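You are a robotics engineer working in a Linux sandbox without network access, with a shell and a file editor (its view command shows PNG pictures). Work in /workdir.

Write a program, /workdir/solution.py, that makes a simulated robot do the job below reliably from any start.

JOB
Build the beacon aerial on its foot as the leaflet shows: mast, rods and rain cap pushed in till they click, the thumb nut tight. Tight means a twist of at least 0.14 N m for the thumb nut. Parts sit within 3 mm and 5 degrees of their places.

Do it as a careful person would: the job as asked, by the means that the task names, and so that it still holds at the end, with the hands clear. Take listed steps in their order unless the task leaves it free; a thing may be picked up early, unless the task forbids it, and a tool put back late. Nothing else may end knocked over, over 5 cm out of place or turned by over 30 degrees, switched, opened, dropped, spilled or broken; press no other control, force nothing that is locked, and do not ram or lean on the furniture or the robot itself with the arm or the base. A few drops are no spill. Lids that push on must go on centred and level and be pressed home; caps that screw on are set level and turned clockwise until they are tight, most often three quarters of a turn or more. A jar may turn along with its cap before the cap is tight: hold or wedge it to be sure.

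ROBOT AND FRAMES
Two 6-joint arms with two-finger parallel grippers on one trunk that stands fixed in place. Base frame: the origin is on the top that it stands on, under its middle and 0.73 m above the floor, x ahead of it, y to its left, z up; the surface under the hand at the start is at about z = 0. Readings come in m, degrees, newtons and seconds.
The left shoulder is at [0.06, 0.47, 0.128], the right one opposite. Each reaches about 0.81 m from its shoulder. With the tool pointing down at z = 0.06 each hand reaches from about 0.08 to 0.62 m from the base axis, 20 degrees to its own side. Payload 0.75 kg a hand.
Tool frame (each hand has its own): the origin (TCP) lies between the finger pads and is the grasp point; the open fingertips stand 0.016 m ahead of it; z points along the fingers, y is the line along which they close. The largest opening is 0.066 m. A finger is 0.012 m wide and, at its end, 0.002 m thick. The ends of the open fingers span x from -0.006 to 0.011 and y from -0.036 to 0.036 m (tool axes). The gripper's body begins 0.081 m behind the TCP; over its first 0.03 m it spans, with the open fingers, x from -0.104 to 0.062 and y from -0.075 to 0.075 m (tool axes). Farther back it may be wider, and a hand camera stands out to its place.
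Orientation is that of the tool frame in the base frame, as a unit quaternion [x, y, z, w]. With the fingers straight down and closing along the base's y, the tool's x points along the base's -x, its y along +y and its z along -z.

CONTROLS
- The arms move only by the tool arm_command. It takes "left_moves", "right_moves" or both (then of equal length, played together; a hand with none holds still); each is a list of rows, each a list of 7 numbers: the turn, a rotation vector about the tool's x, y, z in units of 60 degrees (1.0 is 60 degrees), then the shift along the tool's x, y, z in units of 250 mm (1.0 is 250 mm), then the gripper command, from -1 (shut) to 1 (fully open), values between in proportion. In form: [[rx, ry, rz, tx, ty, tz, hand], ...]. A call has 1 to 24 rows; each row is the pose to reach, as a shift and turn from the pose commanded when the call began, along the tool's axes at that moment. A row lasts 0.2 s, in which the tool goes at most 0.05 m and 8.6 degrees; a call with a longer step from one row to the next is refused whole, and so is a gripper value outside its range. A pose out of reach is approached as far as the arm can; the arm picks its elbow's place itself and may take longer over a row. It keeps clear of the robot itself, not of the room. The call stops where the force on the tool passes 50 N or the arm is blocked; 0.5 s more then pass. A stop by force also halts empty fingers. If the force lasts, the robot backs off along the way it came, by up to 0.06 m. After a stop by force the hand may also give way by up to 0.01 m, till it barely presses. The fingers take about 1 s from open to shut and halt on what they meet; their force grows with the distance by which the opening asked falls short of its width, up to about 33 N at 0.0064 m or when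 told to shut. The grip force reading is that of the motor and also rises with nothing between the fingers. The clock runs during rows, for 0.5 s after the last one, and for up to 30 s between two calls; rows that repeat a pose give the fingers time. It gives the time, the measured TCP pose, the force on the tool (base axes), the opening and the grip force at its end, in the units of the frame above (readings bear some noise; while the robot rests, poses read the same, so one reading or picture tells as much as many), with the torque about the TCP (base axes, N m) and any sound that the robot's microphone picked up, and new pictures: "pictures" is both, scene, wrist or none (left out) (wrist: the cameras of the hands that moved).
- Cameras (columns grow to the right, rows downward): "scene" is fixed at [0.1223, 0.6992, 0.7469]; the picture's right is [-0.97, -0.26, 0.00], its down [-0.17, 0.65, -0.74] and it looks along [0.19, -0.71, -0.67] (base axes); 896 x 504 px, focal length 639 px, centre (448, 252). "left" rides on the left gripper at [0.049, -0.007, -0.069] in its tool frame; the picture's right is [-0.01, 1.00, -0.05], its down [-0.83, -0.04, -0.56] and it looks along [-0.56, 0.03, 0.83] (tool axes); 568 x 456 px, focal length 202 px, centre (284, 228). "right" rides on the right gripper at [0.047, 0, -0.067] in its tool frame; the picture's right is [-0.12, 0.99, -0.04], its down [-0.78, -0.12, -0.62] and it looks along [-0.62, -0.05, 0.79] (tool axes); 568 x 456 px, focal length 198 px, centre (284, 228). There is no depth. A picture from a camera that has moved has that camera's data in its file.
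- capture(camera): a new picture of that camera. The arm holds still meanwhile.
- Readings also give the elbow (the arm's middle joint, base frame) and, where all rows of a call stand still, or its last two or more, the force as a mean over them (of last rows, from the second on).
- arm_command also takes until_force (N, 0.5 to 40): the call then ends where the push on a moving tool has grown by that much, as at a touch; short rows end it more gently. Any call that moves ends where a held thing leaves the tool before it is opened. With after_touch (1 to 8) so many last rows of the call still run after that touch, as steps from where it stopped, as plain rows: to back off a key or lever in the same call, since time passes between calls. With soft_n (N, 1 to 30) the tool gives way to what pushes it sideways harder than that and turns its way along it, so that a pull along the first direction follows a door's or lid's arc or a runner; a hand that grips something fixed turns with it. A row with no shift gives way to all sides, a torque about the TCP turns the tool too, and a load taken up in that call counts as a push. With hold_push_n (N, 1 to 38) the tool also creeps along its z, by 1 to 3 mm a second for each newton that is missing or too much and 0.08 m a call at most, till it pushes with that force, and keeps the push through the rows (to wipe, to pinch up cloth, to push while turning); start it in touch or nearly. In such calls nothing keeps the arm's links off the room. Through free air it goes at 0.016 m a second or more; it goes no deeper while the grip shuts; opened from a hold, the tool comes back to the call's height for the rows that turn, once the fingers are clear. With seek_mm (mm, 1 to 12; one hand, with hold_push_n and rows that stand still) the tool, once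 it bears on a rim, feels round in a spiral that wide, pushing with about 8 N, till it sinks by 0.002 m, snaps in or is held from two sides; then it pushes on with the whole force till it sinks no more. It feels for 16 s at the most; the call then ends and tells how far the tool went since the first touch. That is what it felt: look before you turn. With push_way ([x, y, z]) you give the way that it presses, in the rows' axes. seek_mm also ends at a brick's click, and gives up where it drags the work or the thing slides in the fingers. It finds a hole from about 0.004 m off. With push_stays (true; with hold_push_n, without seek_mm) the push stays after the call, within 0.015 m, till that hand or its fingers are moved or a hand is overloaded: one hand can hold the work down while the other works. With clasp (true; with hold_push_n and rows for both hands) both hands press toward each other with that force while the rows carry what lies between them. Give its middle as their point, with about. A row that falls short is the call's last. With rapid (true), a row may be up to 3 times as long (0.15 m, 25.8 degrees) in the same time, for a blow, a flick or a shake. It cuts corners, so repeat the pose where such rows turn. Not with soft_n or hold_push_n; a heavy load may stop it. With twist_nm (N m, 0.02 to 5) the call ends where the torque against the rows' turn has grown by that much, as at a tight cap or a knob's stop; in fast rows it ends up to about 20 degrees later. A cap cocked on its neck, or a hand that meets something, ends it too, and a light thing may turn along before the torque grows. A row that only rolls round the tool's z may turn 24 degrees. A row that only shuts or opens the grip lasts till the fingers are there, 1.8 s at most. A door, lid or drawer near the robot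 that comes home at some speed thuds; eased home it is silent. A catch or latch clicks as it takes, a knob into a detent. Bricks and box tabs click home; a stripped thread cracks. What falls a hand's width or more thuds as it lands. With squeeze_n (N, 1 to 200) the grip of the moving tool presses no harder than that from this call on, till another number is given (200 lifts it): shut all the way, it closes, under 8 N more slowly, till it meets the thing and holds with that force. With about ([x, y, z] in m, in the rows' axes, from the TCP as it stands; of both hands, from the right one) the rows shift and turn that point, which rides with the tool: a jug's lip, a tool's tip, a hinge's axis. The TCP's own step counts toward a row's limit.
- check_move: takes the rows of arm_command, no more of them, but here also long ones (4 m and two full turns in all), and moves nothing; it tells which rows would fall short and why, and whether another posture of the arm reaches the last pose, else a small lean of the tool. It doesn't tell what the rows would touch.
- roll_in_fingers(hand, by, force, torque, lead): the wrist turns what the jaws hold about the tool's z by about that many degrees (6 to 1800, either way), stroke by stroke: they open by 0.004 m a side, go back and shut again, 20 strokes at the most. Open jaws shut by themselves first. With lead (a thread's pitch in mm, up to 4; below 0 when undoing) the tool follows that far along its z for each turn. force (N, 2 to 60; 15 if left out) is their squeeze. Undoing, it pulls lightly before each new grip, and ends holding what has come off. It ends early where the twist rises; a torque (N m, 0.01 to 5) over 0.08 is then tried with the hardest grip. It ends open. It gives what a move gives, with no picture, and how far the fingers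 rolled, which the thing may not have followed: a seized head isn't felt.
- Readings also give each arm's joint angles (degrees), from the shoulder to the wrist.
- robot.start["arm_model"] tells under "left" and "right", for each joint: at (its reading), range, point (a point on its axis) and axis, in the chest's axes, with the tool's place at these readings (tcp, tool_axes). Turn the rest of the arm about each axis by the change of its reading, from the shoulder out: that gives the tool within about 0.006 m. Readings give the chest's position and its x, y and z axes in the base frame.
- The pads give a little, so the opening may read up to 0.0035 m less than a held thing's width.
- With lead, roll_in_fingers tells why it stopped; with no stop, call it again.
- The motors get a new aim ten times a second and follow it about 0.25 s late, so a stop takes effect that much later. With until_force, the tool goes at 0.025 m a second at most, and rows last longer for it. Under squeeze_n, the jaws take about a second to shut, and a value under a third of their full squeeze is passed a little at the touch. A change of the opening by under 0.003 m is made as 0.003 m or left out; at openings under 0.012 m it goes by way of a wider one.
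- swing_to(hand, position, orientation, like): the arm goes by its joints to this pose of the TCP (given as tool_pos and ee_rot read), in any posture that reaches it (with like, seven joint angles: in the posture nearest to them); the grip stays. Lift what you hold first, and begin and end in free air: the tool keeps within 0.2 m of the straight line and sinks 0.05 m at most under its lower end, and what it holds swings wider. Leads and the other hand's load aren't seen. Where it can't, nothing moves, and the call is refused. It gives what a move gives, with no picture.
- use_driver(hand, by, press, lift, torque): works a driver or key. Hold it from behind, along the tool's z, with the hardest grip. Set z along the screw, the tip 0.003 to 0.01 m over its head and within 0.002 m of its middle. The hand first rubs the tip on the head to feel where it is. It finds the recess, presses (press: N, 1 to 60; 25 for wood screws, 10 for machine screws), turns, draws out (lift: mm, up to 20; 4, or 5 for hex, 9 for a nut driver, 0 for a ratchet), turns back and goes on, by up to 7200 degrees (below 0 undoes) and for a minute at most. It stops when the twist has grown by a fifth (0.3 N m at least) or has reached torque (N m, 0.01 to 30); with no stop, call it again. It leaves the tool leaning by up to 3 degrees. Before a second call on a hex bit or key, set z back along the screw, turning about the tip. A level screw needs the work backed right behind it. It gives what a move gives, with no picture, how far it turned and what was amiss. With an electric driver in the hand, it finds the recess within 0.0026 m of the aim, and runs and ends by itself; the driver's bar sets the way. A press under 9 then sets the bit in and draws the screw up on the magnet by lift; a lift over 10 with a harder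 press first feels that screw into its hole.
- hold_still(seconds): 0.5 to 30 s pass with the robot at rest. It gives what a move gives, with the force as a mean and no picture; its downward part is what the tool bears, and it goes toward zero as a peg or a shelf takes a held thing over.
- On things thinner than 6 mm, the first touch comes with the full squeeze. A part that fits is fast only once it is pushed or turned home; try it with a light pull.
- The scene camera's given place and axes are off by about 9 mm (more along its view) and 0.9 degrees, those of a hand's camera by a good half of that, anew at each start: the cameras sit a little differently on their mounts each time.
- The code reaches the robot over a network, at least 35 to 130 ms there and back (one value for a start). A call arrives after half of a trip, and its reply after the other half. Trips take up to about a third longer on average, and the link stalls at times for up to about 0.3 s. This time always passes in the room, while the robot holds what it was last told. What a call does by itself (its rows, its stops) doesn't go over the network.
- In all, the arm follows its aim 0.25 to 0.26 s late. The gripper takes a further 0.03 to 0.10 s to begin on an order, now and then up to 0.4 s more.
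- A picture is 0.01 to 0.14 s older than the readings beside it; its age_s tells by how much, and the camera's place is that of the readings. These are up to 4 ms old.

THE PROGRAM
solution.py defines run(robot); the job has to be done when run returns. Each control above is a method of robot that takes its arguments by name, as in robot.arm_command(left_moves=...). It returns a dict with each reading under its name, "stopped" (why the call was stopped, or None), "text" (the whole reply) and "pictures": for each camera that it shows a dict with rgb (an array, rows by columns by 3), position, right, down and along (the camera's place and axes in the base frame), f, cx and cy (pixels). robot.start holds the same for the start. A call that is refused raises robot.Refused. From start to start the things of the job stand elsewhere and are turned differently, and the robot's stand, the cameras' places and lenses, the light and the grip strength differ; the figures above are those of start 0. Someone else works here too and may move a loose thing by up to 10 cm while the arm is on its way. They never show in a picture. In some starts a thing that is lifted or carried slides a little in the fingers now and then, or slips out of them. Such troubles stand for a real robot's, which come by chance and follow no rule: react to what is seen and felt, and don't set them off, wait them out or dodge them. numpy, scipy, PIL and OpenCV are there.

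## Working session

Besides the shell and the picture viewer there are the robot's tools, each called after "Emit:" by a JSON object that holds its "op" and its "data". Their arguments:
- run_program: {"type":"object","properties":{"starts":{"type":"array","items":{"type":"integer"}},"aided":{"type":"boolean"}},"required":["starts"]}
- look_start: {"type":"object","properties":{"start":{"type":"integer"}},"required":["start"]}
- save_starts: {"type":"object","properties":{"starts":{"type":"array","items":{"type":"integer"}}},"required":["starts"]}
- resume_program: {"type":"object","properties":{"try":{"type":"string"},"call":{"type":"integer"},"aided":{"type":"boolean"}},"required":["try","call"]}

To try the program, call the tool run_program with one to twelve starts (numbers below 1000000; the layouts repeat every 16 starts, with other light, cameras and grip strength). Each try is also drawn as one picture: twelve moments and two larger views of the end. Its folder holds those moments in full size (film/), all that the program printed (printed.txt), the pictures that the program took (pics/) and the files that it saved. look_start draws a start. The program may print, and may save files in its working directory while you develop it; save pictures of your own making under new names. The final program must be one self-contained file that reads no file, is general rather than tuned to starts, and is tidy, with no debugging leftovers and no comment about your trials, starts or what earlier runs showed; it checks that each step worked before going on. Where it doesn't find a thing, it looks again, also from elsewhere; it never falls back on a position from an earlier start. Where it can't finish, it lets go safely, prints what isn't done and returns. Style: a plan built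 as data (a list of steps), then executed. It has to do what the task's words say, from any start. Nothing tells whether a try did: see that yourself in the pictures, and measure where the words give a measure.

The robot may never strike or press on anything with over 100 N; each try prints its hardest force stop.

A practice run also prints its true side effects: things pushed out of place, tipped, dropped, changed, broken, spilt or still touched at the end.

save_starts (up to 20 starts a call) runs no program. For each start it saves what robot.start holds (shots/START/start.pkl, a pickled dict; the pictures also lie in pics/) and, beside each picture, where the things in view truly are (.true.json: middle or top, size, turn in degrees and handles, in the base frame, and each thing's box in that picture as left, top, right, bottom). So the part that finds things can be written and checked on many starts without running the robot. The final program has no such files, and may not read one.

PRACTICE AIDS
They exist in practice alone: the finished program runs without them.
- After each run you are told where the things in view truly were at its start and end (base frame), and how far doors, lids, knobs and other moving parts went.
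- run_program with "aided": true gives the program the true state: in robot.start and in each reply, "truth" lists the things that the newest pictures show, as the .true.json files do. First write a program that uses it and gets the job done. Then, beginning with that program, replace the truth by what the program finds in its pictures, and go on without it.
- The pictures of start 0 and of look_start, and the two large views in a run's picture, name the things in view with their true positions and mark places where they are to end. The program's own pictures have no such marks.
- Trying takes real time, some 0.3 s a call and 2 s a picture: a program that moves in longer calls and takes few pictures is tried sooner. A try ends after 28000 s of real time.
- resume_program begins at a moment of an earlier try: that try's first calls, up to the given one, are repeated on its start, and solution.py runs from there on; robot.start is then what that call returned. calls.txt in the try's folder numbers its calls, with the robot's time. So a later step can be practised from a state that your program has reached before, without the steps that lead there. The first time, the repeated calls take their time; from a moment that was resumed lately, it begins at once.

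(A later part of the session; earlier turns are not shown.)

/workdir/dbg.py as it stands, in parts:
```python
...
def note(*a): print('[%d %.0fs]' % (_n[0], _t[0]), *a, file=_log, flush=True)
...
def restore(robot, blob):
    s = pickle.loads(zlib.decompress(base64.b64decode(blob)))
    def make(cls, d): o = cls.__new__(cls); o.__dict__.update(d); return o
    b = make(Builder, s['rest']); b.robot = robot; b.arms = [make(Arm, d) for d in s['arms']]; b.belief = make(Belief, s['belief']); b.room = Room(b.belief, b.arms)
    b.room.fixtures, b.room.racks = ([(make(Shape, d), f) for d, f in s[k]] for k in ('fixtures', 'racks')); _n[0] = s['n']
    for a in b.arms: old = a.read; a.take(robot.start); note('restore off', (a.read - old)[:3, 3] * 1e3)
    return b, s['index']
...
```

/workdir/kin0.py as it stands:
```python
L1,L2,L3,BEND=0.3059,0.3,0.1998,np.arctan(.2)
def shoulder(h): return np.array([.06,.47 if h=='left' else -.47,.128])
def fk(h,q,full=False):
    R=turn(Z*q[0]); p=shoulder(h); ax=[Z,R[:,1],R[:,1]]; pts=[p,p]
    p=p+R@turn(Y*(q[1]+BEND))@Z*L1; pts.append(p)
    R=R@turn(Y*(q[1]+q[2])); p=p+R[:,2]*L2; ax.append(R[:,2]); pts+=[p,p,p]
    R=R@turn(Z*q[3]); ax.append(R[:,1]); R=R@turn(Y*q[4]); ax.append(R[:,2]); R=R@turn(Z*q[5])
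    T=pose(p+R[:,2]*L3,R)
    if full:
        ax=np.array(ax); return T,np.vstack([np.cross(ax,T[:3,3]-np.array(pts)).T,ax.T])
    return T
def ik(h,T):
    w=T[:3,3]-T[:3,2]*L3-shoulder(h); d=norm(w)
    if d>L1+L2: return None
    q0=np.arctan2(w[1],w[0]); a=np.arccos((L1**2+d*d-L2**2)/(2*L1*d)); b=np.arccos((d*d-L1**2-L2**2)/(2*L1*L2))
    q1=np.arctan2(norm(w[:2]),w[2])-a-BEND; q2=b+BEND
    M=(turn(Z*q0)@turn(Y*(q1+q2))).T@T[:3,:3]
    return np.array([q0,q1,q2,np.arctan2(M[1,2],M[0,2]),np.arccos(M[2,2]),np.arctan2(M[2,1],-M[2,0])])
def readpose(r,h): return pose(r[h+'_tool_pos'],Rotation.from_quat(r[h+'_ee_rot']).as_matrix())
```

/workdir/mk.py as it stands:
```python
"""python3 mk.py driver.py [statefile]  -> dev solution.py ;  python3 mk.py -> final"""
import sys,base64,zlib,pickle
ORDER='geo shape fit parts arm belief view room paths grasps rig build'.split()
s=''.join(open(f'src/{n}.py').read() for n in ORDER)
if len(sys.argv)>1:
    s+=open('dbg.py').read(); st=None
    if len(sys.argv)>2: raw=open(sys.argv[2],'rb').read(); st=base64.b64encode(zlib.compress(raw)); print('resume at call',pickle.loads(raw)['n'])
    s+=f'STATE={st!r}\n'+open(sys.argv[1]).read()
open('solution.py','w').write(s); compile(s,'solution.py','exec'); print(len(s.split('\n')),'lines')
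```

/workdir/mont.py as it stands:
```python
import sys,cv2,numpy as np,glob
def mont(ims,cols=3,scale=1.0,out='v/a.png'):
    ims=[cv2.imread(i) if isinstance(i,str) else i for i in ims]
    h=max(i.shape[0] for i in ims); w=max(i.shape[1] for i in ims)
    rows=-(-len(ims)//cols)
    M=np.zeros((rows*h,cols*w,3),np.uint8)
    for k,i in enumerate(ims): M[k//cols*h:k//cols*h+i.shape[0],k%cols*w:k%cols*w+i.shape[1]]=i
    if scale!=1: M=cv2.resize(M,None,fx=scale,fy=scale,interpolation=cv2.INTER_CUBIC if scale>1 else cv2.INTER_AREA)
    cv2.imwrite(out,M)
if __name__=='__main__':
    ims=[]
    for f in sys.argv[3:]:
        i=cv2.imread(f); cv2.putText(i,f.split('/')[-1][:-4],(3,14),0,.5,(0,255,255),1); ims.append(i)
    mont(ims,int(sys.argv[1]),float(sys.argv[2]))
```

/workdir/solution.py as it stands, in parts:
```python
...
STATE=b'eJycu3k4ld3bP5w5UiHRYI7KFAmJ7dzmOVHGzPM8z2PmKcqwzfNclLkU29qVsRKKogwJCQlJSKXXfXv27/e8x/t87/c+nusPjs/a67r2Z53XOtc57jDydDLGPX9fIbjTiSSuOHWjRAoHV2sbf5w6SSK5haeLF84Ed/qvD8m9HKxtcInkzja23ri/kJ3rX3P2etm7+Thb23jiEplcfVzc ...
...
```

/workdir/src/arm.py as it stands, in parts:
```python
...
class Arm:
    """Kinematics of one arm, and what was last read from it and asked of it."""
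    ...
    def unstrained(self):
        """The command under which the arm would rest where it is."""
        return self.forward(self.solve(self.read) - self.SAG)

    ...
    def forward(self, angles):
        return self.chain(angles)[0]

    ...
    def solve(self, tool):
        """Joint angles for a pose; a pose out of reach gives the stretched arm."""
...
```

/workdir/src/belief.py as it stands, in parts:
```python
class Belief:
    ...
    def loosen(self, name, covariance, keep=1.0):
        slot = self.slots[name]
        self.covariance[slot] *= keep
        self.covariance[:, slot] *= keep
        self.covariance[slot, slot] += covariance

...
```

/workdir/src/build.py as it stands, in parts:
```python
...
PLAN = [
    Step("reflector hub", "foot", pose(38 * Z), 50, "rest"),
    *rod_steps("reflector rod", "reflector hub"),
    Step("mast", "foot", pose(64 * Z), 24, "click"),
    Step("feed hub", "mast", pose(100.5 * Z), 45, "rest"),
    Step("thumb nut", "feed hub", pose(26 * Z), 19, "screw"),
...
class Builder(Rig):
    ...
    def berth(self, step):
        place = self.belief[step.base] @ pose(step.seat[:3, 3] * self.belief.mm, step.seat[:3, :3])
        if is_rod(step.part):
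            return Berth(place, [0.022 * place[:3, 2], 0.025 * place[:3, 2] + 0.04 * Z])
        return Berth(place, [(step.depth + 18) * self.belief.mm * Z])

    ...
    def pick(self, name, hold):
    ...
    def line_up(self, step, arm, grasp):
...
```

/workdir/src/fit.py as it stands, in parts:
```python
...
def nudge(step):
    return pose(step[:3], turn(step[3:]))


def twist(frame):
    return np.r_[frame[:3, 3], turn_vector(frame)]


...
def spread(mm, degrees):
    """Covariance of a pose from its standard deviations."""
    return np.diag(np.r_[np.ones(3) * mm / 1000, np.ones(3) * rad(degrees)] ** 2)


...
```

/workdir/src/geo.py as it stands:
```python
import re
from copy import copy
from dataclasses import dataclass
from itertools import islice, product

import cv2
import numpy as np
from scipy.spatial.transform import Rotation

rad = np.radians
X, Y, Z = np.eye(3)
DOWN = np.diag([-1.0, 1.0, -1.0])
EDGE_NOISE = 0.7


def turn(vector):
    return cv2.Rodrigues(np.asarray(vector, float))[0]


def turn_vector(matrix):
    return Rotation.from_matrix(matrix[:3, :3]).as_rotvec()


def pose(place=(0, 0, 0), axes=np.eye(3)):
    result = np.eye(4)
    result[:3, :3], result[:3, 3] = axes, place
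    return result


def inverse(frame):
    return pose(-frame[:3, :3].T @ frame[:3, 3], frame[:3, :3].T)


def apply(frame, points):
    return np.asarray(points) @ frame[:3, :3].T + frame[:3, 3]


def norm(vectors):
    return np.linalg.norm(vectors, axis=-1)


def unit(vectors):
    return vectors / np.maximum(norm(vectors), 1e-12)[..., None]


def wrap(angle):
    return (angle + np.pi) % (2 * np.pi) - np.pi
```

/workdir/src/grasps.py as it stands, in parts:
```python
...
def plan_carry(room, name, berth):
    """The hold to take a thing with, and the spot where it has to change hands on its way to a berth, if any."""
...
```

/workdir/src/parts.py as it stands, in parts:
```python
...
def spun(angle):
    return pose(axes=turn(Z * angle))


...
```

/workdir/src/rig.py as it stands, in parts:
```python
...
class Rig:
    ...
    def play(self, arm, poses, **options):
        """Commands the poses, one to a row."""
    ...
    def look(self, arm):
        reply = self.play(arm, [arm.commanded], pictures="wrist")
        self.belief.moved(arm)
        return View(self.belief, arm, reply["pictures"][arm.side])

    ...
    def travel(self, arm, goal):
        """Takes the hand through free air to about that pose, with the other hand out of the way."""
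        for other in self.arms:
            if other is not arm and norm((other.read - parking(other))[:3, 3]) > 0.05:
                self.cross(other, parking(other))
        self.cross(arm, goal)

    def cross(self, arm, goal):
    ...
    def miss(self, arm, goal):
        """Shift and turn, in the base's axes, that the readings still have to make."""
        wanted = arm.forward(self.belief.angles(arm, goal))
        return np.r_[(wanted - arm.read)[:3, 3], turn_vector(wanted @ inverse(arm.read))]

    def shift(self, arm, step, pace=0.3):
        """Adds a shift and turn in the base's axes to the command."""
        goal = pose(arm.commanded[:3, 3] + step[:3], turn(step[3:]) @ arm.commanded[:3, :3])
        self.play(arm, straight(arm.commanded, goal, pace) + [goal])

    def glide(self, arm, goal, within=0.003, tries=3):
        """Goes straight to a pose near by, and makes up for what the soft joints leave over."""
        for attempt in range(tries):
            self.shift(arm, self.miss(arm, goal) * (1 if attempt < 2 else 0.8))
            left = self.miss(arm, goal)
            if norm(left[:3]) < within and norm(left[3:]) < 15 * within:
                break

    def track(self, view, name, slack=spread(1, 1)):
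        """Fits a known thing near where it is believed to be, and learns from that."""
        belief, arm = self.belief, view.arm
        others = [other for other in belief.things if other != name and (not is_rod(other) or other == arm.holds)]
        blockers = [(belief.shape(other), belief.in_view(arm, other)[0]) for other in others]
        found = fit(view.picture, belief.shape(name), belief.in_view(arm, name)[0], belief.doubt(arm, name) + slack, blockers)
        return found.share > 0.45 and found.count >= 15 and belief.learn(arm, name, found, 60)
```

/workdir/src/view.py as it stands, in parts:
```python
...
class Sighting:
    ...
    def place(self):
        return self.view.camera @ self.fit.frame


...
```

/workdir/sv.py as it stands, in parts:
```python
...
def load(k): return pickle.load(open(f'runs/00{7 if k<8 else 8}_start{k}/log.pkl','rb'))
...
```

```bash
cd /workdir && cat > an25.py <<'E'
import pickle,numpy as np,sys
np.set_printoptions(precision=2,suppress=True,linewidth=200,floatmode='fixed',sign=' ')
M=pickle.load(open(sys.argv[1]+'/moves.pkl','rb'))
for a,b in zip(M,M[1:]):
    if int(sys.argv[2])<=b['n']<=int(sys.argv[3]): print(b['n'],b['rows'],'dcmd',np.degrees(b['cmd']-a['cmd'])[:5],'dq',np.degrees(b['q']-a['q'])[:5],'lag',np.degrees(b['cmd']-b['q']),'F',np.rint(b['force']).astype(int))
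print(np.degrees(b['q']))
E
python3 an25.py runs/011_start4 97 128
```

```text
97 1 dcmd [ 0.00  0.00  0.00  0.00  0.00] dq [ 0.00  0.00  0.00  0.00  0.00] lag [ 0.15  0.46  0.43 -0.42  0.03  0.15] F [ 0  0  1]
98 2 dcmd [-0.02  1.18  0.53 -0.13 -1.71] dq [-0.05  1.18  0.47  0.06 -1.51] lag [ 0.19  0.45  0.49 -0.61 -0.17  0.26] F [ 0 -1  2]
99 4 dcmd [ 0.00  0.00 -0.00 -0.00  0.00] dq [ 0.26  0.14  0.06 -0.43 -0.10] lag [-0.07  0.32  0.43 -0.18 -0.07  0.12] F [-1  0  3]
100 6 dcmd [ 0.00 -7.85 -5.09  0.01 12.93] dq [-0.08 -6.65 -4.44  0.08 12.75] lag [ 0.01 -0.88 -0.22 -0.25  0.12  0.22] F [ 2 -1 -2]
101 1 dcmd [ 0.00  0.00 -0.00 -0.00  0.00] dq [ 0.00  0.00  0.00  0.00  0.00] lag [ 0.01 -0.88 -0.22 -0.25  0.12  0.22] F [ 0  1 -2]
103 31 dcmd [-28.48  -1.18  -0.13  25.79 -24.81] dq [-28.28  -2.26  -0.50  26.03 -24.44] lag [-0.19  0.20  0.15 -0.49 -0.25  0.30] F [ 0  1  1]
104 1 dcmd [ 0.00 -0.00  0.00 -0.00 -0.00] dq [ 0.03 -0.02  0.07 -0.01 -0.07] lag [-0.22  0.23  0.09 -0.48 -0.19  0.19] F [ 0 -1  1]
105 5 dcmd [-0.24  6.12  3.42  2.88 -7.38] dq [-0.30  5.98  3.51  3.33 -7.36] lag [-0.15  0.37  0.00 -0.93 -0.20  0.36] F [-1  0  2]
106 1 dcmd [ 0.00  0.00  0.00 -0.00  0.00] dq [ 0.00  0.00  0.00  0.00  0.00] lag [-0.15  0.37  0.00 -0.93 -0.20  0.36] F [-1  0  1]
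107 2 dcmd [ 0.35  1.19 -1.64 -0.74  0.55] dq [ 0.12  1.12 -0.72 -0.76  0.06] lag [ 0.08  0.44 -0.92 -0.92  0.29  0.53] F [-1  2  0]
108 2 dcmd [ 0.22  0.08 -0.92  0.02  0.48] dq [ 0.11  0.33 -1.43 -0.08  1.07] lag [ 0.18  0.19 -0.41 -0.82 -0.30  0.48] F [-2  3  0]
109 2 dcmd [ 0.09 -0.20  0.41  0.06 -0.47] dq [ 0.20  0.03 -0.02 -0.12 -0.40] lag [ 0.07 -0.05  0.02 -0.64 -0.37  0.42] F [ 0 -1  1]
110 2 dcmd [-0.07 -0.23  0.42  0.16 -0.15] dq [-0.02 -0.03  0.16  0.07 -0.11] lag [ 0.02 -0.24  0.28 -0.54 -0.41  0.48] F [ 0 -1  0]
111 2 dcmd [-0.06 -0.20  0.29  0.11 -0.06] dq [ 0.02 -0.10  0.58  0.52 -0.34] lag [-0.06 -0.35 -0.01 -0.96 -0.14  0.74] F [ 1 -3 -1]
112 1 dcmd [ 0.00 -0.00  0.00 -0.00 -0.00] dq [ 0.00  0.00  0.00  0.00  0.00] lag [-0.06 -0.35 -0.01 -0.96 -0.14  0.74] F [ 1 -3  0]
113 2 dcmd [-0.04 -0.07 -0.39 -0.41  0.34] dq [-0.03  0.08 -0.12  0.00  0.26] lag [-0.07 -0.50 -0.28 -1.37 -0.06  0.87] F [ 0  0 -1]
114 2 dcmd [-0.01 -0.15 -0.27 -0.41  0.07] dq [ 0.04  0.03 -0.13 -0.95  0.19] lag [-0.13 -0.68 -0.42 -0.83 -0.19  0.45] F [ 0  0 -2]
115 2 dcmd [-0.05 -0.14 -0.12  0.43 -0.11] dq [-0.04  0.03 -0.12  0.12  0.06] lag [-0.14 -0.85 -0.42 -0.52 -0.35  0.33] F [ 0 -1 -1]
116 2 dcmd [-0.01 -0.16 -0.02  0.33 -0.15] dq [ 0.07 -0.12 -0.07  0.21 -0.69] lag [-0.22 -0.89 -0.37 -0.41  0.18  0.04] F [ 0 -2 -2]
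117 2 dcmd [-0.07 -0.08  0.04  0.17  0.41] dq [-0.08 -0.05 -0.01  0.14  0.28] lag [-0.21 -0.92 -0.33 -0.39  0.31 -0.12] F [ 1 -2 -2]
118 2 dcmd [ 0.15  0.56 -0.77 -0.05  0.38] dq [ 0.11 -0.07 -0.51 -0.08  0.31] lag [-0.16 -0.28 -0.58 -0.35  0.38 -0.13] F [-1  1 -1]
119 2 dcmd [ 0.18  0.87 -0.80 -0.13  0.29] dq [-0.18  0.42 -0.74  0.04  1.06] lag [ 0.19  0.16 -0.64 -0.52 -0.40  0.77] F [-5  9  4]
120 2 dcmd [ 0.40  0.57 -0.28 -0.25 -0.70] dq [ 0.32  0.41 -0.10 -0.37 -0.13] lag [ 0.27  0.32 -0.83 -0.41 -0.96  0.49] F [-7 10  4]
121 2 dcmd [ 0.14  0.27 -0.15  0.21 -0.73] dq [ 0.27  0.56 -0.07 -0.12 -0.42] lag [ 0.14  0.04 -0.91 -0.08 -1.27  0.48] F [-9 14  3]
122 2 dcmd [ 0.07  0.09 -0.07  0.48 -0.73] dq [ 0.12  0.27 -0.05  0.01 -0.30] lag [ 0.09 -0.14 -0.93  0.40 -1.70  0.55] F [-9 14  0]
123 2 dcmd [ 0.03  0.09 -0.13  0.55 -0.60] dq [ 0.02  0.16  0.08  0.33 -0.26] lag [ 0.10 -0.21 -1.14  0.62 -2.04  0.47] F [-13  18   2]
124 2 dcmd [ 0.07  0.09 -0.22  0.31 -0.49] dq [-0.04  0.05 -0.01  0.22 -0.23] lag [ 0.21 -0.16 -1.35  0.71 -2.30  0.58] F [-13  20   1]
125 2 dcmd [ 0.11  0.19 -0.42  0.03 -0.21] dq [ 0.25 -0.03 -0.02 -0.11 -0.63] lag [ 0.07  0.06 -1.75  0.85 -1.88  0.11] F [-14  20   2]
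126 2 dcmd [-0.05  0.47 -0.84  0.07  0.57] dq [-0.08  0.48 -0.72  0.64 -0.01] lag [ 0.11  0.05 -1.87  0.28 -1.31  0.56] F [-12  19   1]
127 2 dcmd [ 0.18  0.60 -1.18 -0.87  0.91] dq [ 0.14  0.62 -0.99 -0.74  0.98] lag [ 0.15  0.02 -2.06  0.15 -1.38  0.48] F [-12  20  -2]
128 2 dcmd [ 0.14  0.27 -0.53 -0.12 -0.07] dq [ 0.09  0.42 -0.55 -0.14  0.27] lag [ 0.20 -0.13 -2.04  0.17 -1.72  0.39] F [-12  20   1]
[-71.35  26.21  90.05  16.79  69.88  64.61]
```

```bash
cd /workdir && cat > d2.py <<'E'
def run(robot):
    b=Builder(robot); arm=b.arms[0]
    b.travel(arm,pose((.28,.15,.2),DOWN@turn(Y*rad(-15))))
    dq=rad([.05,.05,-.07,.03,.04,0]); q=arm.solve(arm.commanded)+30*dq; b.play(arm,[arm.forward(q)]*4)
    for wig,tail in((0,2),(0,5),(1,2),(2,2),(4,2),(4,4),(8,1)):
        q=q-50*dq; b.play(arm,[arm.forward(q)]*4); q=q+35*dq; b.play(arm,[arm.forward(q)]*4)
        note(wig,tail)
        for i in range(15):
            q=q+dq; g=arm.forward(q)
            b.play(arm,[g@spun(rad(wig))]*bool(wig)+[g]*tail)
E
python3 mk.py d2.py
```

```text
1258 lines
```

Emit:
{"op": "run_program", "data": {"starts": [4]}}

```text
start 4: the program ran to its end; ended at 155 s after 122 calls; force stops 0; side effects: none; picture: runs/012_start4/film.png
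truly, at the start (base frame, m): reflector hub middle [0.179, 0.117, 0.006], turned 131.0 degrees; feed hub middle [0.426, -0.083, 0.009], turned -119.0 degrees; aerial mast middle [0.332, -0.073, 0.072], turned -75.0 degrees; reflector rod middle [0.374, 0.352, 0.017], turned -128.0 degrees; reflector rod middle [0.35, 0.321, 0.017], turned -128.0 degrees; reflector rod middle [0.326, 0.291, 0.017], turned -128.0 degrees; reflector rod middle [0.302, 0.261, 0.017], turned -128.0 degrees; dipole rod middle [0.196, -0.165, 0.017], turned -77.0 degrees; dipole rod middle [0.204, -0.203, 0.017], turned -77.0 degrees; dipole rod middle [0.213, -0.241, 0.017], turned -77.0 degrees; dipole rod middle [0.221, -0.279, 0.017], turned -77.0 degrees; thumb nut middle [0.382, 0.084, 0.002], turned -124.0 degrees; rain cap middle [0.236, -0.088, 0.009], turned 66.0 degrees; reflector rod rack middle [0.347, 0.299, 0.006], turned -128.0 degrees; mast block middle [0.332, -0.073, 0.004], turned -84.0 degrees; dipole rod rack middle [0.229, -0.217, 0.006], turned -77.0 degrees
truly, at the end (base frame, m): reflector hub middle [0.179, 0.117, 0.006], turned 131.0 degrees; feed hub middle [0.426, -0.083, 0.009], turned -119.0 degrees; aerial mast middle [0.332, -0.073, 0.072], turned -75.0 degrees; reflector rod middle [0.374, 0.352, 0.017], turned -128.0 degrees; reflector rod middle [0.35, 0.321, 0.017], turned -128.0 degrees; reflector rod middle [0.326, 0.291, 0.017], turned -128.0 degrees; reflector rod middle [0.302, 0.261, 0.017], turned -128.0 degrees; dipole rod middle [0.196, -0.165, 0.017], turned -77.0 degrees; dipole rod middle [0.204, -0.203, 0.017], turned -77.0 degrees; dipole rod middle [0.213, -0.241, 0.017], turned -77.0 degrees; dipole rod middle [0.221, -0.279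, 0.017], turned -77.0 degrees; thumb nut middle [0.382, 0.084, 0.002], turned -124.0 degrees; rain cap middle [0.236, -0.088, 0.009], turned 66.0 degrees; reflector rod rack middle [0.347, 0.299, 0.006], turned -128.0 degrees; mast block middle [0.332, -0.073, 0.004], turned -84.0 degrees; leaflet middle [0.668, 0.123, 0.126], turned -108.0 degrees
```

```bash
cd /workdir && cat > an26.py <<'E'
import pickle,numpy as np,sys
np.set_printoptions(precision=2,suppress=True,linewidth=200,floatmode='fixed',sign=' ')
M=pickle.load(open(sys.argv[1]+'/moves.pkl','rb'))
L=[l for l in open(sys.argv[1]+'/log.txt') if 'TEXT' not in l]
for l in L:
    n=int(l[1:].split()[0]); S=[m for m in M if n<m['n']<=n+15]
    lag=np.degrees([m['cmd']-m['q'] for m in S]); print(l.strip(),'mean',lag[3:].mean(0),'sd',lag[3:].std(0))
    for j in (0,1,2): print('   ',lag[:,j])
E
python3 an26.py runs/012_start4
```

```text
[5 11s] 0 2 mean [ 0.32  0.31 -0.60 -0.33  0.08  0.18] sd [ 0.14  0.16  0.27  0.09  0.27  0.19]
    [ 0.56  0.49  0.54  0.59  0.43  0.38  0.43  0.35  0.40  0.21  0.08  0.13  0.22  0.27  0.34]
    [ 0.36  0.42  0.47  0.52  0.41  0.53  0.58  0.11  0.16  0.15  0.16  0.21  0.30  0.35  0.24]
    [-0.90 -0.92 -0.99 -1.06 -0.78 -0.93 -1.00 -0.27 -0.34 -0.31 -0.36 -0.43 -0.58 -0.65 -0.53]
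[22 28s] 0 5 mean [ 0.22  0.23 -0.42 -0.33 -0.12  0.13] sd [ 0.06  0.07  0.18  0.06  0.27  0.13]
    [ 0.25  0.30  0.29  0.34  0.28  0.14  0.19  0.24  0.19  0.24  0.29  0.16  0.20  0.17  0.22]
    [ 0.18  0.23  0.28  0.33  0.39  0.14  0.19  0.24  0.24  0.29  0.19  0.16  0.20  0.14  0.19]
    [-0.51 -0.58 -0.68 -0.75 -0.85 -0.19 -0.26 -0.33 -0.34 -0.41 -0.37 -0.35 -0.41 -0.37 -0.44]
[39 54s] 1 2 mean [ 0.13  0.15 -0.54 -0.61 -0.01  0.02] sd [ 0.06  0.08  0.10  0.08  0.12  0.16]
    [ 0.31  0.34  0.35  0.09  0.09  0.16  0.16  0.15  0.05  0.16  0.14  0.20  0.21  0.14 -0.01]
    [ 0.04  0.05  0.14  0.14  0.20  0.01  0.05  0.08  0.14  0.22  0.11  0.17  0.14  0.18  0.32]
    [-0.49 -0.48 -0.62 -0.64 -0.70 -0.46 -0.50 -0.46 -0.56 -0.66 -0.51 -0.59 -0.43 -0.36 -0.58]
[56 74s] 2 2 mean [-0.01  0.17 -0.49 -0.59 -0.03 -0.09] sd [ 0.08  0.09  0.16  0.08  0.13  0.13]
    [-0.04 -0.04 -0.01  0.04  0.06  0.08  0.06 -0.02  0.04  0.00  0.01 -0.08 -0.16 -0.06 -0.14]
    [-0.03  0.01 -0.01  0.09  0.05  0.05  0.14  0.15  0.26  0.34  0.29  0.13  0.20  0.21  0.13]
    [-0.41 -0.55 -0.41 -0.32 -0.24 -0.26 -0.38 -0.41 -0.55 -0.65 -0.66 -0.61 -0.66 -0.67 -0.49]
[73 94s] 4 2 mean [-0.12  0.18 -0.58 -0.66 -0.03 -0.04] sd [ 0.06  0.05  0.10  0.05  0.08  0.18]
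    [-0.09  0.02 -0.07 -0.02 -0.18 -0.14 -0.09 -0.04 -0.10 -0.20 -0.21 -0.12 -0.09 -0.10 -0.16]
    [ 0.12 -0.00  0.07  0.16  0.15  0.11  0.18  0.19  0.26  0.09  0.19  0.13  0.20  0.25  0.20]
    [-0.51 -0.39 -0.46 -0.54 -0.56 -0.39 -0.48 -0.50 -0.60 -0.52 -0.71 -0.61 -0.67 -0.73 -0.65]
[90 114s] 4 4 mean [-0.15  0.15 -0.70 -0.68  0.01 -0.04] sd [ 0.05  0.07  0.08  0.06  0.04  0.15]
    [-0.30 -0.31 -0.21 -0.18 -0.22 -0.10 -0.10 -0.16 -0.10 -0.13 -0.05 -0.22 -0.17 -0.21 -0.18]
    [ 0.09  0.03  0.09  0.03  0.04  0.12  0.13  0.22  0.18  0.21  0.19  0.09  0.11  0.20  0.26]
    [-0.67 -0.50 -0.60 -0.53 -0.56 -0.69 -0.68 -0.75 -0.71 -0.80 -0.82 -0.67 -0.65 -0.71 -0.78]
[107 140s] 8 1 mean [-0.31  0.16 -0.81 -0.74  0.13 -0.15] sd [ 0.06  0.05  0.07  0.06  0.05  0.19]
    [-0.30 -0.24 -0.23 -0.38 -0.30 -0.41 -0.36 -0.29 -0.26 -0.33 -0.25 -0.20 -0.28 -0.26 -0.40]
    [ 0.37  0.30  0.20  0.18  0.19  0.16  0.24  0.16  0.21  0.18  0.06  0.08  0.10  0.16  0.16]
    [-1.22 -0.97 -0.79 -0.87 -0.91 -0.81 -0.92 -0.82 -0.87 -0.84 -0.70 -0.72 -0.73 -0.82 -0.75]
```

```bash
cd /workdir && cat > an27.py <<'E'
exec(open('dev.py').read())
np.set_printoptions(precision=2,suppress=True,linewidth=200,floatmode='fixed',sign=' ')
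M=pickle.load(open('runs/012_start4/moves.pkl','rb')); arm=Arm('left',pickle.load(open('shots/4/start.pkl','rb')))
for a,b in zip(M,M[1:]):
    if 6<=b['n']<=37 or 91<=b['n']<=100:
        c=arm.forward(b['cmd']); print(b['n'],'dq',np.degrees(b['angles']-a['angles']).round(1),'err',(c-b['read'])[:3,3]*1e3,np.degrees(turn_vector(c@inverse(b['read']))),'dx',(b['read']-a['read'])[:3,3]*1e3)
print((arm.forward(b['cmd'])-arm.forward(a['cmd']))[:3,3]*1e3)
E
python3 an27.py
```

```text
6 dq [ 0.00  0.00  0.00  0.00  0.10  0.00] err [ 3.02 -1.29  2.16] [-0.40  0.32  0.26] dx [ 0.30  0.40  0.10]
7 dq [ 0.20  0.00 -0.20  0.00  0.00  0.00] err [ 2.49 -1.32  1.72] [-0.22  0.42  0.11] dx [ 1.00  0.10  0.50]
8 dq [ 0.00  0.00  0.00  0.00  0.00  0.00] err [ 2.96 -1.24  1.79] [-0.19  0.40  0.17] dx [ 0.00  0.00  0.00]
9 dq [ 0.00  0.00  0.00  0.00  0.00  0.00] err [ 3.43 -1.17  1.86] [-0.16  0.38  0.22] dx [ 0.00  0.00  0.00]
10 dq [ 0.10  0.10 -0.20  0.00  0.10  0.20] err [ 2.29 -0.89  1.12] [-0.13  0.36  0.28] dx [ 1.60 -0.20  0.80]
11 dq [ 0.10  0.00  0.00  0.00  0.00  0.10] err [ 2.36 -1.42  1.19] [-0.10  0.35  0.34] dx [ 0.40  0.60  0.00]
12 dq [ 0.00  0.00  0.00  0.00  0.00  0.00] err [ 2.83 -1.34  1.25] [-0.07  0.33  0.40] dx [ 0.00  0.00  0.00]
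13 dq [ 0.10  0.50 -0.70  0.00  0.70  0.00] err [ 2.00 -0.86  0.62] [-0.46  0.08  0.16] dx [ 1.30 -0.40  0.70]
14 dq [ 0.00  0.00  0.00  0.00  0.00  0.00] err [ 2.46 -0.79  0.68] [-0.42  0.06  0.22] dx [ 0.00  0.00  0.00]
15 dq [ 0.30  0.10 -0.20  0.00  0.00  0.10] err [ 1.43 -1.21  0.65] [-0.38  0.04  0.16] dx [ 1.50  0.50  0.10]
16 dq [ 0.20  0.00  0.00  0.00  0.00  0.10] err [ 0.80 -1.93  0.82] [-0.46  0.02  0.21] dx [ 1.10  0.80 -0.10]
17 dq [ 0.00  0.00  0.00  0.00  0.00  0.00] err [ 1.27 -1.85  0.88] [-0.43  0.00  0.26] dx [ 0.00  0.00  0.00]
18 dq [ 0.00  0.00  0.00  0.10  0.00 -0.30] err [ 1.33 -1.97  0.95] [-0.35  0.21 -0.02] dx [ 0.40  0.20  0.00]
19 dq [ 0.00  0.00  0.00  0.00  0.00  0.00] err [ 1.80 -1.89  1.01] [-0.32  0.19  0.04] dx [ 0.00  0.00  0.00]
20 dq [ 0.00  0.20 -0.10  0.00  0.00  0.10] err [ 1.97 -1.01  1.07] [-0.29  0.18  0.10] dx [ 0.30 -0.80  0.00]
21 dq [-2.30 -1.10  2.60 -0.90 -1.70  0.00] err [-3.21  1.12  5.26] [-1.29  0.33 -0.00] dx [-18.20  -5.40  -7.60]
22 dq [ 1.50  0.40 -1.60  0.70  0.80 -0.10] err [ 0.35 -0.46  0.99] [-0.19  0.46  0.12] dx [ 12.80   3.70   6.70]
23 dq [ 0.10  0.00  0.00  0.00  0.00  0.00] err [ 0.42 -0.59  1.06] [-0.16  0.44  0.18] dx [ 0.40  0.20  0.00]
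24 dq [ 0.00  0.00  0.00  0.00  0.00  0.00] err [ 0.89 -0.52  1.12] [-0.13  0.42  0.24] dx [ 0.00  0.00  0.00]
25 dq [ 0.10  0.00  0.00  0.00  0.10  0.00] err [ 1.06 -1.04  1.39] [-0.19  0.40  0.17] dx [ 0.30  0.60 -0.20]
26 dq [ 0.00  0.00  0.00  0.00  0.00  0.00] err [ 1.53 -0.97  1.46] [-0.16  0.38  0.22] dx [ 0.00  0.00  0.00]
27 dq [ 0.10  0.00  0.00  0.00  0.00  0.10] err [ 1.39 -1.29  1.62] [-0.13  0.36  0.28] dx [ 0.60  0.40 -0.10]
28 dq [ 0.10  0.30 -0.70  0.10  0.90  0.00] err [ 0.76 -1.92 -0.01] [-0.52  0.11  0.05] dx [ 1.10  0.70  1.70]
29 dq [ 0.00  0.00  0.00  0.00  0.00  0.00] err [ 1.23 -1.84  0.05] [-0.49  0.10  0.11] dx [ 0.00  0.00  0.00]
30 dq [ 0.00  0.00  0.00  0.00  0.00  0.00] err [ 1.70 -1.76  0.12] [-0.46  0.08  0.16] dx [ 0.00  0.00  0.00]
31 dq [ 0.20  0.00  0.00  0.00  0.00  0.20] err [ 1.46 -2.19  0.18] [-0.54  0.06  0.20] dx [ 0.70  0.50  0.00]
32 dq [ 0.00  0.00  0.00  0.00  0.00  0.00] err [ 1.93 -2.11  0.25] [-0.51  0.04  0.26] dx [ 0.00  0.00  0.00]
33 dq [ 0.00  0.20 -0.20  0.10  0.00 -0.20] err [ 1.70 -1.43  0.62] [-0.45  0.13  0.09] dx [ 0.70 -0.60 -0.30]
34 dq [ 0.20  0.10 -0.10  0.00  0.00  0.00] err [ 0.97 -1.65  0.68] [-0.38  0.12 -0.08] dx [ 1.20  0.30  0.00]
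35 dq [ 0.00  0.00  0.00  0.00  0.00  0.00] err [ 1.33 -1.57  0.75] [-0.35  0.10 -0.02] dx [ 0.10  0.00  0.00]
36 dq [ 0.10  0.00  0.00  0.00  0.00  0.00] err [ 1.10 -1.69  0.91] [-0.42  0.08 -0.09] dx [ 0.70  0.20 -0.10]
37 dq [ 0.00  0.00  0.00  0.00  0.00  0.00] err [ 1.57 -1.61  0.97] [-0.38  0.06 -0.03] dx [ 0.00  0.00  0.00]
91 dq [ 0.00  0.10 -0.10  0.50  0.10  0.20] err [-2.78 -4.39  2.56] [-0.81  0.43 -0.14] dx [ 1.10  0.50  1.20]
92 dq [ 0.00  0.10 -0.30  0.00  0.20  0.10] err [-2.91 -4.02  2.02] [-0.76  0.41 -0.20] dx [ 0.60 -0.30  0.60]
93 dq [ 0.00  0.00  0.00 -0.10  0.00  0.00] err [-2.14 -3.84  2.19] [-0.73  0.39 -0.14] dx [-0.30 -0.10 -0.10]
94 dq [ 0.00  0.10 -0.10  0.10  0.20  0.00] err [-2.07 -3.67  2.26] [-0.81  0.37 -0.10] dx [ 0.40 -0.10  0.00]
95 dq [ 0.00  0.00  0.00  0.10 -0.10 -0.20] err [-2.21 -3.79  2.32] [-0.76  0.36 -0.16] dx [ 0.60  0.20  0.00]
96 dq [ 0.00  0.00  0.00  0.00  0.20  0.10] err [-1.24 -4.02  2.49] [-0.85  0.34 -0.11] dx [-0.50  0.30 -0.10]
97 dq [ 0.00  0.00  0.00  0.00 -0.10 -0.20] err [-1.17 -3.94  2.45] [-0.80  0.32 -0.17] dx [ 0.40  0.00  0.10]
98 dq [ 0.10  0.10 -0.10  0.10  0.10  0.00] err [-1.20 -4.36  2.22] [-0.77  0.30 -0.11] dx [ 0.50  0.50  0.30]
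99 dq [ 0.00  0.00  0.00  0.00  0.00  0.10] err [-0.94 -4.19  2.28] [-0.87  0.28  0.04] dx [ 0.20 -0.10  0.00]
100 dq [ 0.10  0.00 -0.10  0.10  0.00  0.00] err [-1.37 -4.41  2.45] [-0.80  0.39 -0.13] dx [ 0.90  0.30 -0.10]
[ 0.47  0.08  0.06]
```

```bash
cd /workdir && cat > an28.py <<'E'
exec(open('dev.py').read())
np.set_printoptions(precision=2,suppress=True,linewidth=200,floatmode='fixed',sign=' ')
M=pickle.load(open('runs/012_start4/moves.pkl','rb')); arm=Arm('left',pickle.load(open('shots/4/start.pkl','rb')))
M=[m for m in M if m['side']=='left']
for dec in(9,4,3):
    c=arm.forward(M[0]['cmd']); L={}
    for a,b in zip(M,M[1:]):
        t=twist(inverse(arm.forward(a['cmd']))@arm.forward(b['cmd'])); k=np.r_[[.25]*3,[rad(60)]*3]
        c=c@nudge(np.round(t/k,dec)*k); L[b['n']]=np.degrees(arm.solve(c)-b['q'])
    print(dec)
    for n in(5,22,39,56,73,90,107): print(np.mean([L[i] for i in range(n+6,n+16)],0), L[n-1], L[n])
print([np.degrees(m['angles']-m['q']) for m in M[::30]])
E
python3 an28.py
```

```text
9
[ 0.28  0.28 -0.54 -0.31  0.01  0.13] [ 0.21 -0.76  0.06 -0.85 -0.53  0.31] [ 0.61  0.36 -0.94 -0.64  0.39  0.56]
[ 0.20  0.20 -0.35 -0.30 -0.24  0.11] [ 0.09 -1.19  0.37 -0.89 -0.22  0.14] [ 0.27  0.14 -0.44 -0.54  0.30  0.27]
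[ 0.14  0.14 -0.51 -0.61 -0.05  0.02] [ 0.10 -1.13  0.24 -0.96 -0.28  0.39] [ 0.59  0.08 -0.69 -0.63  0.45  0.44]
[-0.03  0.19 -0.53 -0.59  0.02 -0.09] [-0.37 -1.20  0.43 -0.75 -0.25 -0.01] [-0.00  0.01 -0.43 -0.51 -0.04  0.09]
[-0.12  0.18 -0.58 -0.67 -0.05 -0.03] [-0.61 -0.97  0.14 -0.63 -0.21 -0.03] [-0.13  0.39 -0.84 -0.49  0.28 -0.11]
[-0.14  0.17 -0.73 -0.68  0.01 -0.05] [-0.55 -0.97 -0.41 -0.87  0.44 -0.02] [-0.45  0.07 -0.79 -0.24  0.31  0.14]
[-0.30  0.15 -0.80 -0.75  0.12 -0.13] [-0.31 -0.88 -0.42 -1.05 -0.03  0.42] [-0.10  0.77 -1.56 -0.63  0.63  0.26]
4
[ 0.30  0.29 -0.54 -0.30  0.03  0.12] [ 0.21 -0.76  0.07 -0.84 -0.53  0.31] [ 0.60  0.37 -0.94 -0.64  0.39  0.56]
[ 0.24  0.23 -0.35 -0.30 -0.19  0.10] [ 0.11 -1.17  0.36 -0.89 -0.19  0.13] [ 0.29  0.16 -0.44 -0.53  0.33  0.26]
[ 0.20  0.19 -0.52 -0.61  0.03  0.01] [ 0.14 -1.09  0.23 -0.96 -0.23  0.38] [ 0.63  0.12 -0.70 -0.63  0.50  0.42]
[ 0.06  0.26 -0.55 -0.59  0.11 -0.11] [-0.30 -1.14  0.42 -0.75 -0.17 -0.03] [ 0.06  0.07 -0.45 -0.51  0.04  0.07]
[-0.02  0.27 -0.61 -0.67  0.08 -0.05] [-0.52 -0.89  0.12 -0.63 -0.10 -0.05] [-0.04  0.47 -0.86 -0.49  0.39 -0.14]
[-0.02  0.28 -0.75 -0.68  0.16 -0.08] [-0.44 -0.88 -0.44 -0.87  0.58 -0.05] [-0.34  0.17 -0.82 -0.24  0.44  0.10]
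[-0.15  0.27 -0.83 -0.75  0.30 -0.17] [-0.18 -0.77 -0.46 -1.06  0.13  0.39] [ 0.04  0.88 -1.59 -0.63  0.79  0.22]
3
[ 0.27  0.54 -1.02 -0.38  0.41  0.01] [ 0.17 -0.77  0.08 -0.81 -0.55  0.25] [ 0.57  0.37 -0.92 -0.58  0.33  0.48]
[ 0.23  0.81 -1.49 -0.54  0.72 -0.11] [ 0.09 -0.85 -0.29 -1.02  0.32 -0.02] [ 0.26  0.49 -1.09 -0.64  0.80  0.09]
[ 0.19  1.11 -2.33 -1.01  1.47 -0.29] [ 0.14 -0.43 -1.10 -1.26  0.81  0.12] [ 0.62  0.79 -2.02 -0.91  1.51  0.15]
[ 0.07  1.52 -3.03 -1.16  2.10 -0.51] [-0.29 -0.13 -1.58 -1.22  1.40 -0.39] [ 0.07  1.08 -2.43 -0.95  1.59 -0.30]
[ 0.00  1.87 -3.76 -1.40  2.61 -0.54] [-0.50  0.46 -2.56 -1.27  2.00 -0.52] [-0.02  1.83 -3.52 -1.09  2.47 -0.60]
[ 0.03  2.23 -4.59 -1.57  3.23 -0.67] [-0.40  0.82 -3.80 -1.67  3.21 -0.62] [-0.31  1.87 -4.16 -1.00  3.06 -0.46]
[-0.09  2.58 -5.36 -1.81  3.91 -0.85] [-0.11  1.28 -4.50 -2.03  3.29 -0.29] [ 0.09  2.93 -5.61 -1.56  3.95 -0.44]
[array([-0.08,  0.15, -0.15, -0.04,  0.08, -0.02]), array([ 0.03,  0.10, -0.07, -0.03,  0.00,  0.02]), array([ 0.07,  0.06, -0.11, -0.11, -0.07,  0.08]), array([-0.02,  0.14, -0.13, -0.04,  0.04,  0.16]), array([-0.05,  0.11, -0.16,  0.04,  0.01, -0.01])]
```

```bash
cd /workdir
cat > d2.py <<'E'
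def run(robot):
    b,i0=restore(robot,STATE); step=PLAN[1]
    _, hold, spot = plan_carry(b.room, step.part, b.berth(step)); b.pick(step.part,hold); arm=hold.arm
    tool=b.line_up(step,arm,hold.grasp)
    way=-b.berth(step).place[:3,2]; side=np.cross(Z,way); A=np.array([way,side,Z])
    for dy,dz in((0,0),(2,0),(-2,0),(0,2),(0,-2),(2,2),(-2,-2),(0,3.5),(0,-3.5)):
        b.glide(arm,pose((side*dy+Z*dz)/1000)@tool(.016),.001,5)
        note('OFFSET',dy,dz,'at',A@b.miss(arm,tool(0))[:3]*-1e3); f=arm.force
        b.play(arm,[arm.commanded]*2,hold_push_n=9,seek_mm=5,push_way=(way@arm.read[:3,:3]).tolist())
        m=b.miss(arm,tool(0)); note('  ended',A@m[:3]*-1e3,np.degrees(m[3:]),'F',A@(f-arm.force))
        arm.commanded=arm.unstrained()
        b.shift(arm,np.r_[-way*(.026-m[:3]@way),0,0,0]); arm.commanded=arm.unstrained()
        note('  back',A@b.miss(arm,tool(0))[:3]*-1e3,'F',A@(f-arm.force))
        view=b.look(arm); b.belief.loosen(step.part,spread(2,3)); b.belief.loosen(step.base,spread(.2,[.3,.3,2])); b.track(view,step.part); b.track(view,step.base)
E
python3 mk.py d2.py runs/010_start4/state1.pkl
```

```text
resume at call 91
1262 lines
```

Emit:
{"op": "resume_program", "data": {"try": "010_start4", "call": 91}}

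```text
start 4: the program crashed; ended at 188 s after 33 calls; force stops 0; side effects: ba low is still touched; ba low rod3 is still touched; picture: runs/013_start4/film.png
truly, at the start (base frame, m): reflector hub middle [0.179, 0.117, 0.006], turned 131.0 degrees; feed hub middle [0.426, -0.083, 0.009], turned -119.0 degrees; aerial mast middle [0.332, -0.073, 0.072], turned -75.0 degrees; reflector rod middle [0.374, 0.352, 0.017], turned -128.0 degrees; reflector rod middle [0.35, 0.321, 0.017], turned -128.0 degrees; reflector rod middle [0.326, 0.291, 0.017], turned -128.0 degrees; reflector rod middle [0.302, 0.261, 0.017], turned -128.0 degrees; dipole rod middle [0.196, -0.165, 0.017], turned -77.0 degrees; dipole rod middle [0.204, -0.203, 0.017], turned -77.0 degrees; dipole rod middle [0.213, -0.241, 0.017], turned -77.0 degrees; dipole rod middle [0.221, -0.279, 0.017], turned -77.0 degrees; thumb nut middle [0.382, 0.084, 0.002], turned -124.0 degrees; rain cap middle [0.236, -0.088, 0.009], turned 66.0 degrees; reflector rod rack middle [0.347, 0.299, 0.006], turned -128.0 degrees; mast block middle [0.332, -0.073, 0.004], turned -84.0 degrees; dipole rod rack middle [0.229, -0.217, 0.006], turned -77.0 degrees
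truly, at the end (base frame, m): reflector hub middle [0.29, 0.106, 0.045], turned 126.0 degrees; feed hub middle [0.426, -0.083, 0.009], turned -119.0 degrees; aerial mast middle [0.332, -0.073, 0.072], turned -75.0 degrees; reflector rod middle [0.374, 0.352, 0.017], turned -128.0 degrees; reflector rod middle [0.35, 0.321, 0.017], turned -128.0 degrees; reflector rod middle [0.326, 0.291, 0.017], turned -128.0 degrees; reflector rod middle [0.243, 0.183, 0.035], turned 43.0 degrees; dipole rod middle [0.196, -0.165, 0.017], turned -77.0 degrees; dipole rod middle [0.204, -0.203, 0.017], turned -77.0 degrees; dipole rod middle [0.213, -0.241, 0.017], turned -77.0 degrees; dipole rod middle [0.221, -0.279, 0.017], turned -77.0 degrees; thumb nut middle [0.382, 0.084, 0.002], turned -124.0 degrees; rain cap middle [0.236, -0.088, 0.009], turned 66.0 degrees; reflector rod rack middle [0.347, 0.299, 0.006], turned -128.0 degrees; mast block middle [0.332, -0.073, 0.004], turned -84.0 degrees; dipole rod rack middle [0.229, -0.217, 0.006], turned -77.0 degrees
Traceback (most recent call last):
  File "solution.py", line 1256, in run
    b.play(arm,[arm.commanded]*2,hold_push_n=9,seek_mm=5,push_way=(way@arm.read[:3,:3]).tolist())
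    ~~~~~~^^^^^^^^^^^^^^^^^^^^^^^^^^^^^^^^^^^^^^^^^^^^^^^^^^^^^^^^^^^^^^^^^^^^^^^^^^^^^^^^^^^^^^^
  File "solution.py", line 1242, in _play2
    try: return _play(self, arm, poses, **k)
                ~~~~~^^^^^^^^^^^^^^^^^^^^^^^
  File "solution.py", line 985, in play
    raise Trouble(f"the {arm.side} arm was stopped: {reply['stopped']}")
<run_path>.Trouble: the left arm was stopped: stopped in row 2 (left hand): it sank and bears again, or is held from two sides; the commanded pose is now the measured one
```

```bash
cd /workdir && cut -c1-330 runs/013_start4/log.txt | tail -n +8
```

```text
[104 152s]   track reflector rod 1 ok 0.80/126 [0.1 0.  0.1] [ 0.  -0.1  0. ] s 0.960
[104 152s]   track reflector hub ok 0.94/110 [-0.5 -0.8  1.6] [-0.1 -0.1  0. ] s 0.960
[106 155s]   track reflector rod 1 ok 0.75/117 [-0.2  0.  -0.1] [-0.1  0.2 -0. ] s 0.960
[106 155s]   track reflector hub ok 0.91/113 [-0.1 -0.3  0.1] [ 0.1 -0.3  0. ] s 0.960
[112 160s]   track reflector rod 1 ok 0.71/112 [0.3 0.  0.1] [-0.  -0.1 -0. ] s 0.960
[112 160s]   track reflector hub ok 0.98/124 [-0.2 -0.3 -0.2] [0.1 0.1 0.1] s 0.961
[115 163s] OFFSET 0 0 at [-15.2  -0.4  -0. ]
[116 176s] TEXT ['the left tool went since the first touch: [0.0123, 0.0032, -0.0005]']
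[116 176s]   ended [-6.7 10.7 -1. ] [-2.5 -1.1  0.2] F [15.9 -0.6  4.6]
[117 177s]   back [-12.1  12.9   7. ] F [-0.8 -0.7  0.1]
[118 178s]   track reflector rod 1 NO 0.19/25 [-2.5  2.3  2.3] [ 7.8  1.5 -0. ] s 0.961
[118 178s]   track reflector hub ok 0.79/121 [-0.1  0.2  0.2] [ 0.3 -0.  -2.7] s 0.961
[123 183s] OFFSET 2 0 at [-16.2   3.6   1.2]
[124 188s] TEXT ['the left tool went since the first touch: [0.0093, -0.0102, 0.0039]', 'stopped in row 2 (left hand): it sank and bears again, or is held from two sides; the commanded pose is now the measured one']
```

```bash
cd /workdir
cat > an29.py <<'E'
exec(open('dev.py').read())
ims=[]
for f,c in(('010_start4/v0059',(265,146,40,40)),('010_start4/v0160',(260,130,50,50)),('010_start4/v0088',(260,215,50,50)),('010_start4/v0140',(215,65,100,100)),('010_start4/v0160',(260,390,50,50)),('010_start4/v0059',(258,205,50,50))):
    r=pickle.load(open(f'runs/{f}.pkl','rb')); im=r['data']['rgb'][c[1]:c[1]+c[3],c[0]:c[0]+c[2],::-1]
    ims.append(cv2.resize((255*(im/255)**.6).astype(np.uint8),(400,400),interpolation=cv2.INTER_CUBIC))
mont(ims,3)
E
rm -f v/a.png; python3 an29.py
```

```text
(no output)
```

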